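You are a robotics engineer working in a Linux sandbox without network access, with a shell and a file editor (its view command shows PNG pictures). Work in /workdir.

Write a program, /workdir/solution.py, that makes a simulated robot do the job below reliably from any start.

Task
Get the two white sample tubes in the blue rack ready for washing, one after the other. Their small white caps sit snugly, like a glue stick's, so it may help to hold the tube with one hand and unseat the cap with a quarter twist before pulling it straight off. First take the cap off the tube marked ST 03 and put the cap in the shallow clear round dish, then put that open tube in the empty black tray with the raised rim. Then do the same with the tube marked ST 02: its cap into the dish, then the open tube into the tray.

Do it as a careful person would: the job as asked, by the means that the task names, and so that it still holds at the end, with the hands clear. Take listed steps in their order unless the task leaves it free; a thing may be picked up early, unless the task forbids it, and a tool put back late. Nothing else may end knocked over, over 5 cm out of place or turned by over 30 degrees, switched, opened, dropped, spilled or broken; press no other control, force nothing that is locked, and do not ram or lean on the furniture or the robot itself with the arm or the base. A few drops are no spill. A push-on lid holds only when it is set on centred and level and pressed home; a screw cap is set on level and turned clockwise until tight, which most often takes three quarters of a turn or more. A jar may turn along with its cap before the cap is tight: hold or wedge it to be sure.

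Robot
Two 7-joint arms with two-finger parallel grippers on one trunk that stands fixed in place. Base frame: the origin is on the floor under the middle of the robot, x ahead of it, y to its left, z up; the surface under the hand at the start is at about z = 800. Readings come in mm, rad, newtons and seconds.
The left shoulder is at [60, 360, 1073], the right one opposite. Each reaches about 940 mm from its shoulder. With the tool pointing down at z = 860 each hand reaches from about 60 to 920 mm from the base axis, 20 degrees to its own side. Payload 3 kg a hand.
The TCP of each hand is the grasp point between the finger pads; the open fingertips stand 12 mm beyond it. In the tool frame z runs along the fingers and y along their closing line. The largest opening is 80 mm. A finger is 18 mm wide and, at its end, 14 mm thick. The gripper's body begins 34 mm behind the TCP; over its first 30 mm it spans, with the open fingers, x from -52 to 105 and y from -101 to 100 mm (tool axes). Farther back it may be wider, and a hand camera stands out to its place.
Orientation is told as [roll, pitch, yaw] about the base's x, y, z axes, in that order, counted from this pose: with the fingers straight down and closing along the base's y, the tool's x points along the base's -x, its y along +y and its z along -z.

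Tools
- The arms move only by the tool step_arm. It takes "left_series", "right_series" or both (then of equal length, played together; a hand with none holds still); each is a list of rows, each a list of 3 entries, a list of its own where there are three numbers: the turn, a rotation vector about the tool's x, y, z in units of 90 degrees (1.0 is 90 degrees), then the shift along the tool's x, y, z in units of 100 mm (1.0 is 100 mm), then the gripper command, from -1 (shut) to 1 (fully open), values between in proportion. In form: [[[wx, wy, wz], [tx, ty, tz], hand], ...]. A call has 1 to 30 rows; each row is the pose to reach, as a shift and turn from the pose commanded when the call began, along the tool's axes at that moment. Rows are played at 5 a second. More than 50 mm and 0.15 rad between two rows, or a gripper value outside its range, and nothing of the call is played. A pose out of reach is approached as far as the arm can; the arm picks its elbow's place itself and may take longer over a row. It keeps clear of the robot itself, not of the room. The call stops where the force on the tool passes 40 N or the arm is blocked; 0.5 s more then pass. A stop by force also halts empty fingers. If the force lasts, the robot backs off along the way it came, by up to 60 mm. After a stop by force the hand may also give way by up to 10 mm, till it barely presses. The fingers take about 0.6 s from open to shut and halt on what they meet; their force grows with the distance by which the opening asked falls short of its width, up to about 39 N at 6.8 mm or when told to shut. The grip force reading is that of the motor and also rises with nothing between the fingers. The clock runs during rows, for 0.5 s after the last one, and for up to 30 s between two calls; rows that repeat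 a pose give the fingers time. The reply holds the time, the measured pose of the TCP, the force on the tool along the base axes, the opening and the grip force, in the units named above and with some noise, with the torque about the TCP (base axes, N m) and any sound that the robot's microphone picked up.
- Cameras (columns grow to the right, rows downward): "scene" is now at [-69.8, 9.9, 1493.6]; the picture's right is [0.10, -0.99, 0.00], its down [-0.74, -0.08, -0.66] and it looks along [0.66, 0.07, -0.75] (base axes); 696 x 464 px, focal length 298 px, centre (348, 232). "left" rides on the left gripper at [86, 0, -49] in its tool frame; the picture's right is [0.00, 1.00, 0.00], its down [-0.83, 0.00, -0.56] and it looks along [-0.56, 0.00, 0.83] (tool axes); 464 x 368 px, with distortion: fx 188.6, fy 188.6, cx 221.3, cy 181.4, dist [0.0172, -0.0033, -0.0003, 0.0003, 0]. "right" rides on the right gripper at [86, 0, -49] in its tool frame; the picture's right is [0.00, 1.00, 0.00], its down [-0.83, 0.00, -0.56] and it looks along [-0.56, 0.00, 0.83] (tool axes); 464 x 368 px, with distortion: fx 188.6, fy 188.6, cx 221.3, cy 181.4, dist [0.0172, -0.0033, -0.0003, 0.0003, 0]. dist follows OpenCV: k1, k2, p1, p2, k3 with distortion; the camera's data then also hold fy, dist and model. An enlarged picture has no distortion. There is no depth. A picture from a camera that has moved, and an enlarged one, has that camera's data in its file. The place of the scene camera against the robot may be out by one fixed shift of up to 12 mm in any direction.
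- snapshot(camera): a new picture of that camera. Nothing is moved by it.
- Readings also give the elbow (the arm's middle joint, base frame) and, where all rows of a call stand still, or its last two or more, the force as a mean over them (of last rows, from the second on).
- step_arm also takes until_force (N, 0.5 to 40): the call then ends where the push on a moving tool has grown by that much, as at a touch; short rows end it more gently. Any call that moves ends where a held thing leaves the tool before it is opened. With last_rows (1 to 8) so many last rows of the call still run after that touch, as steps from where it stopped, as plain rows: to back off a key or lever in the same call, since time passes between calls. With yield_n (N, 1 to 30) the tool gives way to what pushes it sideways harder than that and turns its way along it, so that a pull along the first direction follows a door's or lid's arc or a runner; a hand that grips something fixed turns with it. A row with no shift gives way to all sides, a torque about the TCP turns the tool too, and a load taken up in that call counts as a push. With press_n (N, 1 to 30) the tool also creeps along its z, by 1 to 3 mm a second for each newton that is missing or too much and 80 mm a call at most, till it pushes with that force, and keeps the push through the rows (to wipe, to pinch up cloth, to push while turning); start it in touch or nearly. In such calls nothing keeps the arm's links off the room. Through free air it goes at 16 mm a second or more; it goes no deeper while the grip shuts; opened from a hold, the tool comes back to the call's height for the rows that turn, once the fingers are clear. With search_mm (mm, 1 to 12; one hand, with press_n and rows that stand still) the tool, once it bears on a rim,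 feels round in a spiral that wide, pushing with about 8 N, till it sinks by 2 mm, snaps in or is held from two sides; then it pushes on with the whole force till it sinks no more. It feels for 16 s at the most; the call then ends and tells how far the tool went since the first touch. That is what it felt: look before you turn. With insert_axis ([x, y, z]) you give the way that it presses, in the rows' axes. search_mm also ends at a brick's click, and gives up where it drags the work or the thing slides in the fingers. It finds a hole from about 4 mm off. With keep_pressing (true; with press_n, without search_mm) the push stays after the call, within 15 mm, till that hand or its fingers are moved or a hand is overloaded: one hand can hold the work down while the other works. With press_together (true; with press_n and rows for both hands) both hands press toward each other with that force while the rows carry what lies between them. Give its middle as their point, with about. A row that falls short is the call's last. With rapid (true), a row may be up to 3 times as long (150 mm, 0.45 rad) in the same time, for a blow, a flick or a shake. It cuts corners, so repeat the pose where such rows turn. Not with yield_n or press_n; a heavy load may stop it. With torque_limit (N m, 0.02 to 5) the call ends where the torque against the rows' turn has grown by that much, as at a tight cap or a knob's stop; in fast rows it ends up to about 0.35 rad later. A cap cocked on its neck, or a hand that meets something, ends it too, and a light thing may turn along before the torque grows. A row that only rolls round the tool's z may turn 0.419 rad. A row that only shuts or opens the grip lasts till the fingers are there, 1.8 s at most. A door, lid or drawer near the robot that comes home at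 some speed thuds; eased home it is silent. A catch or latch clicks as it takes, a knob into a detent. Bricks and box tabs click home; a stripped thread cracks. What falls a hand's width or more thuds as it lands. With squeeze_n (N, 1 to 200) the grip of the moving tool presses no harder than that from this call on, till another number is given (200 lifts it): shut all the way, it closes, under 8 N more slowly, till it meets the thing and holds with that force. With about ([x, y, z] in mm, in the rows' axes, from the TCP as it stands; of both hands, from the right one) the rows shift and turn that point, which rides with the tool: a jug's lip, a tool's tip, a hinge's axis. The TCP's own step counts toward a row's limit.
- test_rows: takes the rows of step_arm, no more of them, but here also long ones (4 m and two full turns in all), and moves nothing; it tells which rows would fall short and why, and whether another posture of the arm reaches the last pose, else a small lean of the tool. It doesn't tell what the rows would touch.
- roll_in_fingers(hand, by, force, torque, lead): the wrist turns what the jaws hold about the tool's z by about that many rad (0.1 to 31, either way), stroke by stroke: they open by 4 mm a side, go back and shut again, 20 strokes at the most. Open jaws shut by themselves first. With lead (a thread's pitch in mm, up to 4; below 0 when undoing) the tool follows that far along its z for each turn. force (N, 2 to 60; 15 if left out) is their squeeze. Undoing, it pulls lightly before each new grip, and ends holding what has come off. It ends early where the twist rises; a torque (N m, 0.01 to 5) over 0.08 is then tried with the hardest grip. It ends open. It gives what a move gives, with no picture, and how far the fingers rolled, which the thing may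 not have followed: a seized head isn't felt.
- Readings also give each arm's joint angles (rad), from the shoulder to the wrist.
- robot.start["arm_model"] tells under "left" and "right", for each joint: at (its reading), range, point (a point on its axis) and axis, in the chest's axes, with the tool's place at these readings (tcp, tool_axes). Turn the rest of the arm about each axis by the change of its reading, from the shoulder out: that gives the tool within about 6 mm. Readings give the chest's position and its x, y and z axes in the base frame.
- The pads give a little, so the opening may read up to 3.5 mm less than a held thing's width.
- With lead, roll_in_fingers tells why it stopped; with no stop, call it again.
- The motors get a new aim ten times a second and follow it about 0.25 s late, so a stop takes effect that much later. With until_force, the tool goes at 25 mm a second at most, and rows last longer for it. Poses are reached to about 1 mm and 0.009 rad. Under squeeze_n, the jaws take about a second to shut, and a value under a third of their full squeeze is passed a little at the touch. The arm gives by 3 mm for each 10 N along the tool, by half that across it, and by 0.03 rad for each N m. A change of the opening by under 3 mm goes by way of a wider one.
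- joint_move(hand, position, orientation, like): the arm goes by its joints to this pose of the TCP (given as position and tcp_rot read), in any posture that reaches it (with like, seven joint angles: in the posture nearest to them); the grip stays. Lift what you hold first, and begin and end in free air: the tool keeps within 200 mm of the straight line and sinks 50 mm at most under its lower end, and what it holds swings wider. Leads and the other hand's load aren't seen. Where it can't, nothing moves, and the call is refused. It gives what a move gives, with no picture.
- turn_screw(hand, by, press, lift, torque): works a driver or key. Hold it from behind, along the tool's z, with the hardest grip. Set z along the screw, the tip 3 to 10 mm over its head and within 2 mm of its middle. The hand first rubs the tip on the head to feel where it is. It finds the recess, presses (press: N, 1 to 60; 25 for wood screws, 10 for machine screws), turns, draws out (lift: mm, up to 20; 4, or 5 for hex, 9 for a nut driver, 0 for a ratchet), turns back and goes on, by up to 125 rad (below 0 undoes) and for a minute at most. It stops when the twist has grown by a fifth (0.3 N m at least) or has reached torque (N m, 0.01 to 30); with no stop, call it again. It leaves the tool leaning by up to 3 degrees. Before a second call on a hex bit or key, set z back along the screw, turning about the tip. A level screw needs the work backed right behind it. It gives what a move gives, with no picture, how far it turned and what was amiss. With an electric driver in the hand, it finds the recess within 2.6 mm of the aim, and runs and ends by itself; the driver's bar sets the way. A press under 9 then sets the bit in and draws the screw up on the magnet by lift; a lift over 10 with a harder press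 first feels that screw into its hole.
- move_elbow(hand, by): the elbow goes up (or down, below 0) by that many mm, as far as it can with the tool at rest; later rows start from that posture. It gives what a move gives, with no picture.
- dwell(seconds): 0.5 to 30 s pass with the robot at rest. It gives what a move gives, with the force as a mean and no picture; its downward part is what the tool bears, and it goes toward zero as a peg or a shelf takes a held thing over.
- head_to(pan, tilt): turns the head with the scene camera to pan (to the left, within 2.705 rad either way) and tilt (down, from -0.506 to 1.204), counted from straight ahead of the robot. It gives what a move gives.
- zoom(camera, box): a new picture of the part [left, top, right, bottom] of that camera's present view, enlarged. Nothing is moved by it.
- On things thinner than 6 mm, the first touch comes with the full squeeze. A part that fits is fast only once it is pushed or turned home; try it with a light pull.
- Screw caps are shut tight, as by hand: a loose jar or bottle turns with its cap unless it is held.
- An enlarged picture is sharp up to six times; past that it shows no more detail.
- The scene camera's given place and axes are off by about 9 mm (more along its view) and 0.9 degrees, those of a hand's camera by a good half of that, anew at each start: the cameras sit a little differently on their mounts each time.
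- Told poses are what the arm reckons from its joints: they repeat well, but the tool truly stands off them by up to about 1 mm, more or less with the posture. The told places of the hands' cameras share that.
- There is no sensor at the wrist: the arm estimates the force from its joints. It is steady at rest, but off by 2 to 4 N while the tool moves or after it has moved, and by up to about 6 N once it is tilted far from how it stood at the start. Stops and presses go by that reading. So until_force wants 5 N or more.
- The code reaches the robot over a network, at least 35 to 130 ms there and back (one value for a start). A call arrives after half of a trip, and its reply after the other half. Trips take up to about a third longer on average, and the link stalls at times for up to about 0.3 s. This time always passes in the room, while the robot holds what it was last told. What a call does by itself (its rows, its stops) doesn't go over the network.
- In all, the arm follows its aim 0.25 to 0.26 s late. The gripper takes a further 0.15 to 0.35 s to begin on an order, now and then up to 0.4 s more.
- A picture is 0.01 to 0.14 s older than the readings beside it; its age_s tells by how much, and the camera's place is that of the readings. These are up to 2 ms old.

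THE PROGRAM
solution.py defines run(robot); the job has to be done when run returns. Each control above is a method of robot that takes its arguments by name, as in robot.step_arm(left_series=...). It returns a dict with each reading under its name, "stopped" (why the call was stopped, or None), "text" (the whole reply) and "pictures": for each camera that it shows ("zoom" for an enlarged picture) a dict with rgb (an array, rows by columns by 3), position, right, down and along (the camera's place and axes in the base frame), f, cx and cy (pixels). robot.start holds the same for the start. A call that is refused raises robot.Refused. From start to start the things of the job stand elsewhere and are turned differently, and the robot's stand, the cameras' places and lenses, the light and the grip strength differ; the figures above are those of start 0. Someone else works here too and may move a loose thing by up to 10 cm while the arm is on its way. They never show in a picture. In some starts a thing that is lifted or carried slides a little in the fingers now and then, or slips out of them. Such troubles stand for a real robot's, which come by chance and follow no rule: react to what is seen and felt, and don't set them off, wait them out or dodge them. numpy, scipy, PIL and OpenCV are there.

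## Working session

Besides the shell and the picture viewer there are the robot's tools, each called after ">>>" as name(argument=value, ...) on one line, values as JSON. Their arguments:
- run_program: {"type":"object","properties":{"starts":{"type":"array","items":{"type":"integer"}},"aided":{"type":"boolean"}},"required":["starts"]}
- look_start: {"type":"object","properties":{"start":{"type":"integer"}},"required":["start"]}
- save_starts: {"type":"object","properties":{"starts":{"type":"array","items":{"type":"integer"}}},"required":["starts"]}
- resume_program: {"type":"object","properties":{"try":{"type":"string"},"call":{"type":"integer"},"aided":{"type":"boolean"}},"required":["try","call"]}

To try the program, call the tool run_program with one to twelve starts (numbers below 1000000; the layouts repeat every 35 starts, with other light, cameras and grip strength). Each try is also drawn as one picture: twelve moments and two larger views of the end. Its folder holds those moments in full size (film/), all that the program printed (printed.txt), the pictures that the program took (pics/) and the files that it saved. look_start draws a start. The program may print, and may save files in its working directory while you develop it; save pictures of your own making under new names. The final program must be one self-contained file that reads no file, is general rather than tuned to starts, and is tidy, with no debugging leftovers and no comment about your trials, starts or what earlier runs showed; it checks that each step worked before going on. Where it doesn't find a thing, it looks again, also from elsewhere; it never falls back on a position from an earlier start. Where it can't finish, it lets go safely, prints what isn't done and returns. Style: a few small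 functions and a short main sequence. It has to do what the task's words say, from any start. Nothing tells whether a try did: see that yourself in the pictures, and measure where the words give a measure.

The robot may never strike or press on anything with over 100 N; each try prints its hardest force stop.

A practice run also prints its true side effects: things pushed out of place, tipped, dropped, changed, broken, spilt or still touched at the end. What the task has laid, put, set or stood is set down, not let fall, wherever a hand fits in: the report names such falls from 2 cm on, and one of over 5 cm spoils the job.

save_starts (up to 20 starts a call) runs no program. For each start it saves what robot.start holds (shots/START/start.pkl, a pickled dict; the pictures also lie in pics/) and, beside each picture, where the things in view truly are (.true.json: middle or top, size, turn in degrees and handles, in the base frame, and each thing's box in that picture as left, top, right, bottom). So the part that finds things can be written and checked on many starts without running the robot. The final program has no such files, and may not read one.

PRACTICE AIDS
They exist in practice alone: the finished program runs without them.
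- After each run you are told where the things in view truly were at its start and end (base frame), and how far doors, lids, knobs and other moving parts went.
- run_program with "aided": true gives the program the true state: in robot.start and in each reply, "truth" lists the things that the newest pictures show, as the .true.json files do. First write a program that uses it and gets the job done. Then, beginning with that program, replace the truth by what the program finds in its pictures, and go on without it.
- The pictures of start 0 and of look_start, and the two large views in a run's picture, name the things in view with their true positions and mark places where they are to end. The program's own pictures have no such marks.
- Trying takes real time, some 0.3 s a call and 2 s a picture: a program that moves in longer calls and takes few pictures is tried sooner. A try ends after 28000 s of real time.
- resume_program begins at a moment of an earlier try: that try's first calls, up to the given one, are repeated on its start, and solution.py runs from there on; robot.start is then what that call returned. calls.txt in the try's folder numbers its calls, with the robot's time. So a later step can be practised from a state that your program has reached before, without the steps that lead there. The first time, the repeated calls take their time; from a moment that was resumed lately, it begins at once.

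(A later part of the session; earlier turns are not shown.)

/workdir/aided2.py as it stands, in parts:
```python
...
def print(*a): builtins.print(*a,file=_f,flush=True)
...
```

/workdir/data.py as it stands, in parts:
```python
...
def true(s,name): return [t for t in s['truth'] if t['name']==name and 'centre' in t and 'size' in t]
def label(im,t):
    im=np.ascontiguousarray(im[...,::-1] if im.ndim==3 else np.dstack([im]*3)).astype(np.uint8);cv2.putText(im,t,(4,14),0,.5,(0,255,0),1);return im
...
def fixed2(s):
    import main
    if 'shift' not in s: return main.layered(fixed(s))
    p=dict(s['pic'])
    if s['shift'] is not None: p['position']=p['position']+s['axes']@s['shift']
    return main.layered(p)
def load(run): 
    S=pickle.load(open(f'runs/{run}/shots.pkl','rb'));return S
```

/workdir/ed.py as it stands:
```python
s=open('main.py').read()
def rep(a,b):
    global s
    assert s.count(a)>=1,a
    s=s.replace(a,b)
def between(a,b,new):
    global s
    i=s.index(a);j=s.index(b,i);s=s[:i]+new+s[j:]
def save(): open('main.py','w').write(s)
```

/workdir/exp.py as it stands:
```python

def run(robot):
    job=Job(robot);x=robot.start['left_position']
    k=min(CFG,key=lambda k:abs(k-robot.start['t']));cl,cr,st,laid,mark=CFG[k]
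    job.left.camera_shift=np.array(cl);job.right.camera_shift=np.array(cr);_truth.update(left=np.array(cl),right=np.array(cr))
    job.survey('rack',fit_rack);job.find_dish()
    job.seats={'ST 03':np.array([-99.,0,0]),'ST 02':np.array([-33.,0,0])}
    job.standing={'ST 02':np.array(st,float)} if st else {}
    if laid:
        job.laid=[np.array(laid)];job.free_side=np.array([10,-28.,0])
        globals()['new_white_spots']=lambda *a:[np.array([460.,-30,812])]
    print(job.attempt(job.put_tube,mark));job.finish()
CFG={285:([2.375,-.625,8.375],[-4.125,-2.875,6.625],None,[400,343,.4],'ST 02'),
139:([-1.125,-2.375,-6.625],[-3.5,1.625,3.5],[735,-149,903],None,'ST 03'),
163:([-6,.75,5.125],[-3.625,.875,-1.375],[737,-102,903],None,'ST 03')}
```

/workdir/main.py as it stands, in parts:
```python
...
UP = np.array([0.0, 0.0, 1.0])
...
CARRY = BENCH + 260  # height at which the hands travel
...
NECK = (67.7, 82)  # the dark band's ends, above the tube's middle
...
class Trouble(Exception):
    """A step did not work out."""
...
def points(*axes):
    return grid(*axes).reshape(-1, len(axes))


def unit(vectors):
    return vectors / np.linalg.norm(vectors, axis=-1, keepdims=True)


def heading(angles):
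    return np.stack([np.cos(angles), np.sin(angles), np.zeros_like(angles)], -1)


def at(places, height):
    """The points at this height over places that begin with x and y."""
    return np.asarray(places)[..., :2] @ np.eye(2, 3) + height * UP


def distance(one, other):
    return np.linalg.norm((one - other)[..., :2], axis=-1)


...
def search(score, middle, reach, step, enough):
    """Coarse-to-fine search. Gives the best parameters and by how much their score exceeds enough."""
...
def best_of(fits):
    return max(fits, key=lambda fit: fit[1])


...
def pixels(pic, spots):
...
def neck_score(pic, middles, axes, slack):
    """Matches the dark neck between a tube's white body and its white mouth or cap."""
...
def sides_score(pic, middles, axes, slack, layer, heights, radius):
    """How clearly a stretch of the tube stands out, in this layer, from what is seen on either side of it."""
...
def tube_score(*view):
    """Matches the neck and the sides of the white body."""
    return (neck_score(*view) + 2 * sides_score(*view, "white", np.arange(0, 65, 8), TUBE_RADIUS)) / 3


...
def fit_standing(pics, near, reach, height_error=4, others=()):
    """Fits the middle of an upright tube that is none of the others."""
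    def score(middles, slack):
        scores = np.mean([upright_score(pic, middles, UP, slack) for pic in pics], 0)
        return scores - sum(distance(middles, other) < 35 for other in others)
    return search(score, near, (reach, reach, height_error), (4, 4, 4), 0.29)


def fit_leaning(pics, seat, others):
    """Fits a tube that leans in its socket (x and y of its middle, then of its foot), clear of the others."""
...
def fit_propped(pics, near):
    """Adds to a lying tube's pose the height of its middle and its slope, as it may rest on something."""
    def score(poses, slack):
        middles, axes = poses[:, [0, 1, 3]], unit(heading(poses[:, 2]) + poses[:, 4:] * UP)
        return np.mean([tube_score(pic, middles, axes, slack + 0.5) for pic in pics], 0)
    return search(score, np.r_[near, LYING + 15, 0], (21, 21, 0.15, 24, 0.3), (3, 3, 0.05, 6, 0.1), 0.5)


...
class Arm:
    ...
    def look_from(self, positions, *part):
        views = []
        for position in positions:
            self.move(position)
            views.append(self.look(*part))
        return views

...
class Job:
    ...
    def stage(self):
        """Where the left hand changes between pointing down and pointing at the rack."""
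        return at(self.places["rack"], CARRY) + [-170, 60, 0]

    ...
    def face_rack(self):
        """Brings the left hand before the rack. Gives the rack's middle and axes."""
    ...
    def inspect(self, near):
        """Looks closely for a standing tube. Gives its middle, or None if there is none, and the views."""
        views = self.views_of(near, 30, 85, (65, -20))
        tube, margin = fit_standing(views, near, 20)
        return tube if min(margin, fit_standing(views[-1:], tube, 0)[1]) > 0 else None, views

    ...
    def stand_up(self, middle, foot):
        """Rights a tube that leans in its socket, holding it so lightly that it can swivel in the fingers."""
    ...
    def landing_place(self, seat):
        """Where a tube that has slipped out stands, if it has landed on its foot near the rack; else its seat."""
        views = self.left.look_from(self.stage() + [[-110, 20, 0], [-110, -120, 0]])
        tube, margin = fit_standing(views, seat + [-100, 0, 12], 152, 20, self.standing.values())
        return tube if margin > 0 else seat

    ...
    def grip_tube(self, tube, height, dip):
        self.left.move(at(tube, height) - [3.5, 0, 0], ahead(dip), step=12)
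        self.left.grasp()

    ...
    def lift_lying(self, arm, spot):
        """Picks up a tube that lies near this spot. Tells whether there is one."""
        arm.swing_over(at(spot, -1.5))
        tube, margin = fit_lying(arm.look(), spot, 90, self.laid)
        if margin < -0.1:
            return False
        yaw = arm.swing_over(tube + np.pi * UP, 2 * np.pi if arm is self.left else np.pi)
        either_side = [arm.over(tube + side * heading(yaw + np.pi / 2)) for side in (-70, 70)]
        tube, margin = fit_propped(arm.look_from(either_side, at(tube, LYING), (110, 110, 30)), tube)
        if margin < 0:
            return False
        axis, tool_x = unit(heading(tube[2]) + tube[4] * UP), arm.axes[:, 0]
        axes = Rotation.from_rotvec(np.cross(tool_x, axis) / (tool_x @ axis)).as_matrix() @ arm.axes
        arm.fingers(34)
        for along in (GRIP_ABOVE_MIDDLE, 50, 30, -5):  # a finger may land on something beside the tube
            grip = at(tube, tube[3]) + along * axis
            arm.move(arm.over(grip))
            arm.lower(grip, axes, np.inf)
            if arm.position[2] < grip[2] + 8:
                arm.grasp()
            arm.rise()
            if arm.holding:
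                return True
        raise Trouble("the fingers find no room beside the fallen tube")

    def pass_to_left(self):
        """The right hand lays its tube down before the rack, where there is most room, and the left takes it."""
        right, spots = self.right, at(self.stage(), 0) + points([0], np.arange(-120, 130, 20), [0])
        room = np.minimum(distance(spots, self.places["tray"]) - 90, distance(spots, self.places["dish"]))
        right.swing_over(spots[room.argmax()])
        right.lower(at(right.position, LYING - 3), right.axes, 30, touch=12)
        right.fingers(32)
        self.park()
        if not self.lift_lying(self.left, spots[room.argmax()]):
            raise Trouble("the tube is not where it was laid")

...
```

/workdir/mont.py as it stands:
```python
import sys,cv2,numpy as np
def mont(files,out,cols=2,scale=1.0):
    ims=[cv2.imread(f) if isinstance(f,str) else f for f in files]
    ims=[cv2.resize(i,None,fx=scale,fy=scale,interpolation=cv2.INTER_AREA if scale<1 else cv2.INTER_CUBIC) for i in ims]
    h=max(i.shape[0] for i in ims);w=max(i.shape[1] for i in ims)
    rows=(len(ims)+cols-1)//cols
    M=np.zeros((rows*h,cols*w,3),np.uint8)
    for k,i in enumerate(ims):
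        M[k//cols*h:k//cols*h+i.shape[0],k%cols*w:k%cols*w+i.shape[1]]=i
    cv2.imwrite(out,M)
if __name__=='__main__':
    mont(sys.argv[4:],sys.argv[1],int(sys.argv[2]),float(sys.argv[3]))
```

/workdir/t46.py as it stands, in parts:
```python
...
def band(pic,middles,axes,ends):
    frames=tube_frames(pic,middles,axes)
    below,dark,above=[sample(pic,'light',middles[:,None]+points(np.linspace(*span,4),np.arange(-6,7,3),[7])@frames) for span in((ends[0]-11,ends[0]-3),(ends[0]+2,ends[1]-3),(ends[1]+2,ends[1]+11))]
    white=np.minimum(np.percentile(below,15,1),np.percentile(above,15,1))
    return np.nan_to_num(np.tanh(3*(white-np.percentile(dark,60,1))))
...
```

```bash
cd /workdir && (python3 t46.py edge > o1.txt 2>&1 &) ; (python3 t46.py band > o2.txt 2>&1 &); sleep 570; cat o1.txt o2.txt
```

```text
== edge 108 3.4
(0.46, 0.39, '046_start128', 22, 'lift_lying', 4, 94)
(0.48, 0.36, '046_start128', 53, 'lift_lying', 5, 94)
(0.49, 0.36, '046_start128', 33, 'lift_lying', 5, 94)
(0.49, 0.49, '040_start49', 5, 'pick_up_tube', 106, 79)
(0.5, 0.42, '046_start128', 39, 'lift_lying', 5, 94)
(0.52, 0.5, '030_start79', 51, 'pick_up_tube', 3, 100)
(0.55, 0.3, '045_start126', 41, 'lift_lying', 3, 93)
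(0.58, 0.37, '046_start128', 56, 'lift_lying', 4, 94)
false
(0.76, 0.64, '045_start123', 65, 'put_tube', 2, 94)
(0.62, 0.59, '038_start53', 4, 'pick_up_tube', 11, 80)
(0.66, 0.58, '036_start86', 3, 'pick_up_tube', 6, 87)
(0.69, 0.57, '035_start86', 63, 'pick_up_tube', 5, 87)
(0.73, 0.55, '030_start80', 38, 'put_tube', 2, 94)
err
(0.49, 0.49, '040_start49', 5, 'pick_up_tube', 106, 79)
(0.62, 0.59, '038_start53', 4, 'pick_up_tube', 11, 80)
(0.66, 0.58, '036_start86', 3, 'pick_up_tube', 6, 87)
(0.66, 0.35, '044_start117', 16, 'lift_lying', 6, 94)
(0.69, 0.57, '035_start86', 63, 'pick_up_tube', 5, 87)
(0.71, 0.5, '043_start117', 42, 'pick_up_tube', 5, 89)
0.58/0.18/7 0.70/0.29/6 0.62/0.22/2 0.62/0.22/2 0.62/0.22/2 0.62/0.22/2 0.71/0.33/2 0.26/0.19/-1 0.66/0.31/2 0.53/0.18/4 0.63/0.30/2 0.55/0.22/3 0.73/0.31/4 0.73/0.27/3 0.66/0.22/2 0.43/0.21/4 0.45/0.22/4 0.44/0.22/4 0.16/0.15/-1 0.25/0.19/-1 0.59/0.20/2
```

```bash
cd /workdir && cat > t47.py <<'E'
from t46 import *
L,PR=pickle.load(open('lying.pkl','rb'))
for a,b in PR:
    T=[t for t in true(b,'sample tube') if t['tilt']>60 and distance(np.array(t['centre']),(a['pos']+b['pos'])/2)<40]
    c=np.array(T[0]['centre'],float) if T else (a['pos']+b['pos'])/2;V=[fixed2(a),fixed2(b)];x=a['axes'][:,0];h=np.arctan2(x[1],x[0])
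    F=sorted([fit_propped(V,np.r_[c[:2],h+k]) for k in(0,np.pi)],key=lambda f:-f[1]);o=''
    for q,m in F:
        ax=unit(heading(q[2])+q[4]*UP);mid=q[[0,1,3]][None]
        o+=f' | {m+.5:.2f} '+' '.join(f'{band(v,mid,ax,e)[0]:.1f}' for e in(NECK,W) for v in V)
    print(a['run'],bool(T),o)
for r in('046_start128','047_start124'):
  S=load(r)
  for i in [i for i in range(len(S)-1) if S[i]['path'][-2:]==['landing_place','look_from']==S[i+1]['path'][-2:]][:3]:
    V=[fixed2(S[i]),fixed2(S[i+1])];T=[np.array(t['centre'],float) for t in true(S[i],'sample tube')]
    st=[c for c in T if c[2]==903];seat=st[0]+[0,-66,0]
    for name,f in(('tube',lambda p,m,s:tube_score(p,m,UP,s+1.5)),('min',lambda p,m,s:np.minimum(neck_score(p,m,UP,s+1.5),2*sides_score(p,m,UP,s+1.5,'white',np.arange(0,65,8),9.6)))):
      o=[]
      for others in(st,T):
        o+=best_of(search(lambda m,s:np.mean([f(p,m,s) for p in V],0)-sum(distance(m,o)<35 for o in others),at(seat+[-100,0,0],z),(152,152,4),(4,4,4),0) for z in(899,933))
      print(r,i,name,[t.tolist() for t in T if t[2]!=903],*[np.round(v,2) for v in o])
E
python3 t47.py; cat o2.txt
```

```text
044_start117 True  | 0.64 1.0 1.0 0.2 0.6 | 0.30 -0.8 -0.7 -0.7 -0.8
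044_start117 True  | 0.75 1.0 1.0 0.9 1.0 | 0.47 -0.9 -1.0 -0.5 -0.9
045_start122 True  | 0.66 1.0 1.0 0.9 0.8 | 0.32 -0.7 -0.7 -1.0 -0.4
045_start122 True  | 0.66 1.0 1.0 0.8 0.8 | 0.32 -0.8 -0.8 -1.0 -0.5
045_start122 True  | 0.66 1.0 1.0 0.9 0.8 | 0.32 -0.8 -0.7 -1.0 -0.7
045_start122 True  | 0.66 1.0 1.0 0.9 0.8 | 0.31 -0.7 -0.7 -1.0 -0.7
045_start123 True  | 0.76 1.0 1.0 0.9 0.9 | 0.51 -0.9 -0.8 -1.0 -1.0
045_start124 False  | 0.33 1.0 1.0 -0.8 -0.9 | 0.06 0.0 0.1 -0.6 -0.7
045_start125 True  | 0.71 1.0 1.0 0.9 0.9 | 0.37 -0.6 -0.9 -0.6 -0.6
045_start126 True  | 0.59 1.0 1.0 -0.8 -0.7 | 0.26 -0.3 -0.8 -1.0 -1.0
045_start126 True  | 0.68 1.0 1.0 0.7 1.0 | 0.28 0.0 0.0 -1.0 -0.8
045_start127 True  | 0.58 1.0 1.0 0.9 0.9 | 0.26 -0.5 -0.8 -0.7 -0.5
045_start129 True  | 0.78 1.0 1.0 0.9 0.9 | 0.25 -0.4 -0.9 -1.0 -1.0
045_start129 True  | 0.80 1.0 1.0 1.0 1.0 | 0.44 -0.5 -1.0 -0.9 -0.5
046_start128 True  | 0.75 1.0 1.0 0.9 0.9 | 0.30 -0.7 -0.5 -0.9 -1.0
046_start128 True  | 0.47 1.0 1.0 0.6 0.6 | 0.20 0.0 0.0 -1.0 -1.0
046_start128 True  | 0.48 1.0 1.0 0.7 0.8 | 0.28 -0.5 -0.9 -0.2 -0.6
046_start128 True  | 0.47 1.0 1.0 0.8 0.7 | 0.27 -0.7 -1.0 -0.3 -0.7
047_start124 False  | 0.25 -0.2 -0.5 -0.4 -1.0 | 0.11 -0.2 -0.7 -0.2 -1.0
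047_start124 False  | 0.31 -1.0 1.0 -1.0 -0.9 | 0.12 -0.4 -0.3 -1.0 -0.9
048_start122 True  | 0.64 1.0 1.0 0.8 0.8 | 0.29 -0.6 -0.6 -0.9 -0.6
046_start128 14 tube [[555.0, -125.0, 895.0]] [621.25 -76.25 897.  ] 0.29 [621.25 -76.25 897.  ] 0.29
046_start128 14 min [[555.0, -125.0, 895.0]] [621.25 -76.5  896.75] 0.36 [621.25 -76.5  896.75] 0.36
046_start128 28 tube [[523.0, -36.0, 814.0]] [624.   -77.25 895.  ] 0.3 [624.   -77.25 895.  ] 0.3
046_start128 28 min [[523.0, -36.0, 814.0]] [624.25 -78.   895.  ] 0.37 [624.25 -78.   895.  ] 0.37
046_start128 48 tube [[523.0, -36.0, 814.0]] [623.25 -77.   895.25] 0.29 [623.25 -77.   895.25] 0.29
046_start128 48 min [[523.0, -36.0, 814.0]] [623.25 -77.5  895.  ] 0.37 [623.25 -77.5  895.  ] 0.37
047_start124 14 tube [[719.0, -217.0, 933.0]] [ 727.   -226.75  929.  ] 0.41 [ 782.  -242.5  903. ] 0.31
047_start124 14 min [[719.0, -217.0, 933.0]] [ 728.5 -228.   929.5] 0.47 [ 780.25 -241.    903.  ] 0.41
047_start124 26 tube [[719.0, -217.0, 933.0]] [ 724.   -224.    930.25] 0.41 [ 782.25 -242.25  903.  ] 0.31
047_start124 26 min [[719.0, -217.0, 933.0]] [ 733.75 -232.25  929.  ] 0.45 [ 780.25 -241.25  903.  ] 0.42
047_start124 38 tube [[719.0, -217.0, 933.0]] [ 725.5  -225.    929.75] 0.4 [ 783.  -242.5  903. ] 0.33
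047_start124 38 min [[719.0, -217.0, 933.0]] [ 734.   -232.5   929.25] 0.44 [ 781.25 -240.5   903.  ] 0.42
```

```bash
cd /workdir && pkill -f t46.py; cat > e.py <<'E'
from ed import *
between('''        views = self.left.look_from(self.stage()''','''        return tube if margin > 0 else seat''','''        stations = points([455], seat[1] + np.array([160, 30]), [CARRY])
        tube, margin = best_of(fit_standing(self.left.look_from(stations, tile + 60 * UP, (70, 75, 30)), tile, 64, 20,
                                            self.standing.values()) for tile in seat + points((-160, -35), [30], [12]))
''')
rep('(3, 3, 0.05, 6, 0.1), 0.5)','(3, 3, 0.05, 6, 0.1), 0.4)')
rep('at(self.stage(), 0) + points([0], np.arange(-120, 130, 20), [0])','at(self.places["rack"], 0) + points([-135], np.arange(-60, 190, 20), [0])')
rep('''        if margin < -0.1:
            return False''','''        if margin < -0.15:
            return False''')
save()
E
python3 e.py; cat main.py exp.py dev.py > solution.py
```

```text
(no output)
```

>>> resume_program(try="045_start128", call=158, aided=true)

```text
start 128: the program ran to its end; ended at 405 s after 155 calls; force stops 0; side effects: none; picture: runs/049_start128/film.png
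truly, at the start (base frame, mm): sample tube middle [734.0, -164.0, 903.0], turned -105.0 degrees; petri dish middle [478.0, -237.0, 807.0], turned -120.0 degrees; black tube tray top [522.0, 254.0, 802.0], turned -133.0 degrees; sample tube middle [734.0, -98.0, 903.0], turned -80.0 degrees; tube cap middle [734.0, -164.0, 995.0], turned -105.0 degrees; tube cap middle [734.0, -98.0, 995.0], turned -80.0 degrees; black tube tray middle [522.0, 254.0, 812.0], turned -133.0 degrees
truly, at the end (base frame, mm): sample tube middle [546.0, 286.0, 817.0], turned 50.0 degrees; petri dish middle [478.0, -237.0, 807.0], turned -120.0 degrees; black tube tray top [522.0, 254.0, 802.0], turned -133.0 degrees; sample tube middle [737.0, -101.0, 903.0], turned -80.0 degrees; black tube tray middle [522.0, 254.0, 812.0], turned -133.0 degrees; tube cap middle [464.0, -233.0, 812.0], turned -136.0 degrees
truly, parts that move: tester power switch turns from 0 (shut) to 18 (open) degrees: -0 at the start, -0 to -0 on the way, -0 at the end; green test button slides from 0 (shut) to 4 (open) mm: -0 at the start, -0 to -0 on the way, -0 at the end; vent valve turns from 0 (shut) to 90 (open) degrees: 0 at the start, 0 to 0 on the way, 0 at the end; tester lid turns from 0 (shut) to 100 (open) degrees: -0 at the start, -0 to -0 on the way, -0 at the end
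None
```

>>> resume_program(try="045_start124", call=129, aided=true)

```text
start 124: the program ran to its end; ended at 213 s after 65 calls; force stops 0; side effects: none; picture: runs/050_start124/film.png
truly, at the start (base frame, mm): sample tube middle [734.0, -214.0, 903.0], turned -105.0 degrees; petri dish middle [578.0, -338.0, 807.0], turned 16.0 degrees; black tube tray top [536.0, 74.0, 802.0], turned 11.0 degrees; sample tube middle [734.0, -148.0, 903.0], turned -80.0 degrees; tube cap middle [734.0, -214.0, 995.0], turned -105.0 degrees; tube cap middle [734.0, -148.0, 995.0], turned -80.0 degrees; black tube tray middle [536.0, 74.0, 812.0], turned 11.0 degrees
truly, at the end (base frame, mm): sample tube middle [499.0, 69.0, 817.0], turned 15.0 degrees; petri dish middle [578.0, -338.0, 807.0], turned 16.0 degrees; black tube tray top [536.0, 74.0, 802.0], turned 12.0 degrees; sample tube middle [735.0, -149.0, 903.0], turned -80.0 degrees; tube cap middle [568.0, -336.0, 812.0], turned -135.0 degrees; tube cap middle [735.0, -149.0, 995.0], turned -80.0 degrees
truly, parts that move: tester power switch turns from 0 (shut) to 18 (open) degrees: -0 at the start, -0 to -0 on the way, -0 at the end; green test button slides from 0 (shut) to 4 (open) mm: -0 at the start, -0 to -0 on the way, -0 at the end; tester lid turns from 0 (shut) to 100 (open) degrees: -0 at the start, -0 to -0 on the way, -0 at the end
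None
```

```bash
cd /workdir; for r in 049_start128 050_start124; do grep "fit_standing\|TROUBLE\|STOP" runs/$r/log.txt | cut -c1-150 | head -14; done
```

```text
   FIT fit_standing [597.24, -95.25, 927.5] -0.04
   FIT fit_standing [761.99, -205.0, 906.75] -0.1
   FIT fit_standing [752.99, -178.25, 906.5] -0.14
   FIT fit_standing [752.99, -178.25, 906.5] -0.09
#64 235.1 right pick_up_tube/lift_lying/lower  [684.1, -131.2, 909.8] F [0.3, 0.2, 1.8] w 34.5 0.1  STOP stopped in row 12 (right hand): the force on 
#67 240.9 right pick_up_tube/lift_lying/lower  [721.1, -137.0, 1017.8] F [0.6, -0.3, 1.2] w 34.5 0.1  STOP stopped in row 4 (right hand): the force on
#70 247.2 right pick_up_tube/lift_lying/lower  [703.8, -134.3, 974.1] F [0.8, -0.7, 2.7] w 34.5 0.1  STOP stopped in row 7 (right hand): the force on 
#73 256.3 right pick_up_tube/lift_lying/lower  [669.4, -128.9, 907.9] F [1.2, 1.5, 0.7] w 34.5 0.0  STOP stopped in row 12 (right hand): the force on 
TROUBLE the fingers find no room beside the fallen tube
TROUBLE refused joint_move it found no way there; nothing moved [576.5, -3.25, 1060.0]
   FIT fit_standing [597.49, -95.25, 927.5] -0.03
   FIT fit_standing [760.74, -204.0, 909.75] -0.12
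   FIT fit_standing [753.74, -178.25, 907.0] -0.13
   FIT fit_standing [753.74, -178.25, 907.25] -0.11
   FIT fit_standing [631.99, -164.25, 917.5] -0.13
   FIT fit_standing [717.99, -218.5, 934.5] 0.12
   FIT fit_standing [716.99, -217.5, 933.75] 0.21
   FIT fit_standing [716.99, -217.5, 933.5] 0.18
#61 206.5 left put_tube/lay_tube/lower  [503.0, 80.3, 820.2] F [0.5, -2.8, -0.1] w 16.8 31.2 q[0.5,0.4,0.0,2.3,0.1,0.4,-0.9] STOP stopped in row 11 (l
```

```bash
cd /workdir && cat > t44.py <<'E'
from data import *
from main import *
S=load('049_start128');V=[fixed2(S[14]),fixed2(S[15])]
for t in true(S[14],'sample tube'):
    c=np.array(t['centre'],float);q,m=fit_standing(V,c,8);print(c,q,m)
for c in (fit_standing(V,np.array([555,-125,895.]),8)[0],np.array([597.24, -95.25, 927.5])):
  for s in(.25,4): print(c,s,[np.round([neck_score(v,c[None],UP,s)[0],sides_score(v,c[None],UP,s,'white',np.arange(0,65,8),9.6)[0],sides_score(v,c[None],UP,s,'light',(71,75,79),9)[0]],2) for v in V])
ims=[label(v['rgb'],'') for v in V]
for im,v in zip(ims,V):
    for h in(0,68,82): cv2.circle(im,tuple(int(a) for a in pixels(v,c+h*UP)),3,(0,255,0),-1)
cv2.imwrite('v/a.png',np.hstack([cv2.resize(i,(int(i.shape[1]*500/i.shape[0]),500)) for i in ims]))
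E
python3 t44.py
```

```text
[ 555. -125.  895.] [ 553.5  -128.25  892.  ] -0.01883614
[ 736. -102.  903.] [729.75 -94.   902.75] -0.25056663
[ 553.5  -128.25  892.  ] 0.25 [array([ 0.44, -0.21, -0.65], dtype=float32), array([ 0.44,  0.  , -0.47], dtype=float32)]
[ 553.5  -128.25  892.  ] 4 [array([ 0.63, -0.6 , -0.75], dtype=float32), array([ 0.61, -0.17, -0.43], dtype=float32)]
[597.24 -95.25 927.5 ] 0.25 [array([ 0.77,  0.07, -0.16], dtype=float32), array([ 0.6 ,  0.16, -0.17], dtype=float32)]
[597.24 -95.25 927.5 ] 4 [array([ 0.96, -0.3 , -0.64], dtype=float32), array([ 0.81, -0.17, -0.53], dtype=float32)]
```

View /workdir/v/a.png

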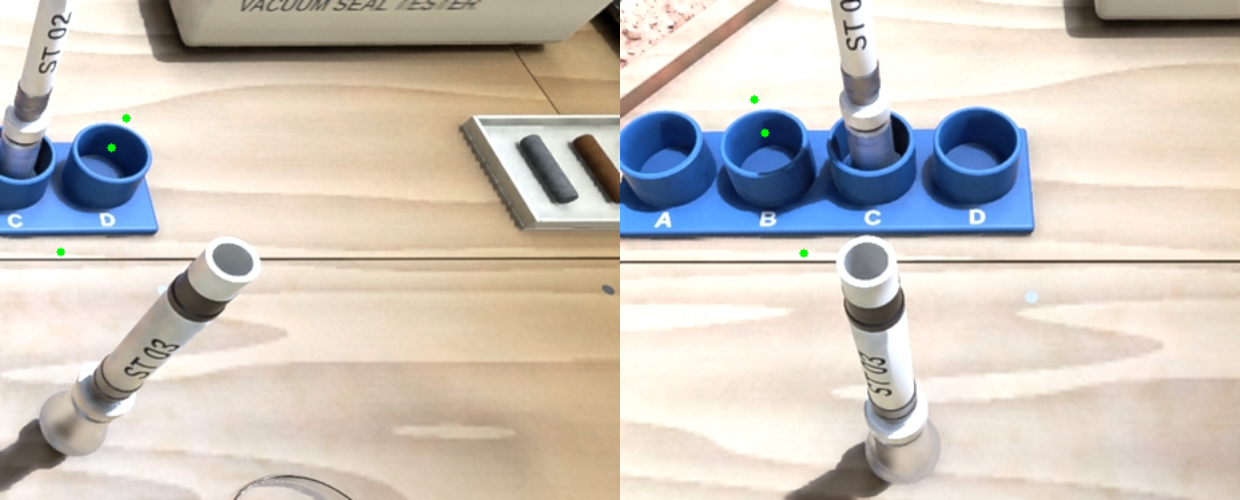

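```bash
cd /workdir && cat > e.py <<'E'
from ed import *
between('    def landing_place(','    def grip_tube(','''    def landing_places(self, seat):
        """Where a tube that has slipped out seems to have landed on its foot: before the rack, or on it."""
        stations = points([455], seat[1] + np.array([160, 30]), [CARRY])
        fits = [fit_standing(self.left.look_from(stations, near + 60 * UP, (75, 80, 30)), near, 68, height_error,
                             self.standing.values())
                for near, height_error in ((seat + [-165, 30, -8], 4), (seat + [-30, 0, 12], 20))]
        return [tube for tube, margin in fits if margin > -0.04]

    def find_tube(self, mark):
        """Brings the left hand before a standing tube. Only one that has been taken out may be missing."""
        rack, axes = self.face_rack()
        seat = rack + axes @ self.seats[mark]
        for place in [seat] if mark in self.standing else self.landing_places(seat) + [seat]:
            tube, views = self.inspect(place)
            if tube is not None:
                self.standing[mark] = tube
                return tube, views[-1]
        pose, margin = fit_leaning(views, seat, [place for name, place in self.standing.items() if name != mark])
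        if margin > 0:
            self.stand_up(pose[:2], pose[2:])
            raise Trouble("the tube leans in its socket")
        if mark in self.standing:
            raise Trouble("the tube is not where it was seen")
        return None, None

''')
save()
E
python3 e.py; cat > t44.py <<'E'
from data import *
from main import *
for r,seat in(('049_start128',[732.,-175,903]),('050_start124',[731.,-218,903])):
  S=load(r)
  for i in [i for i in range(len(S)-3) if all(S[i+k]['path'][-2:]==['landing_place','look_from'] for k in range(4))]:
    print(r,i,fit_standing([fixed2(S[i]),fixed2(S[i+1])],np.array(seat)+[-165,30,-8],68))
E
python3 t44.py; cp main.py main_v10.py; cat main.py dev.py > solution.py
```

```text
(no output)
```

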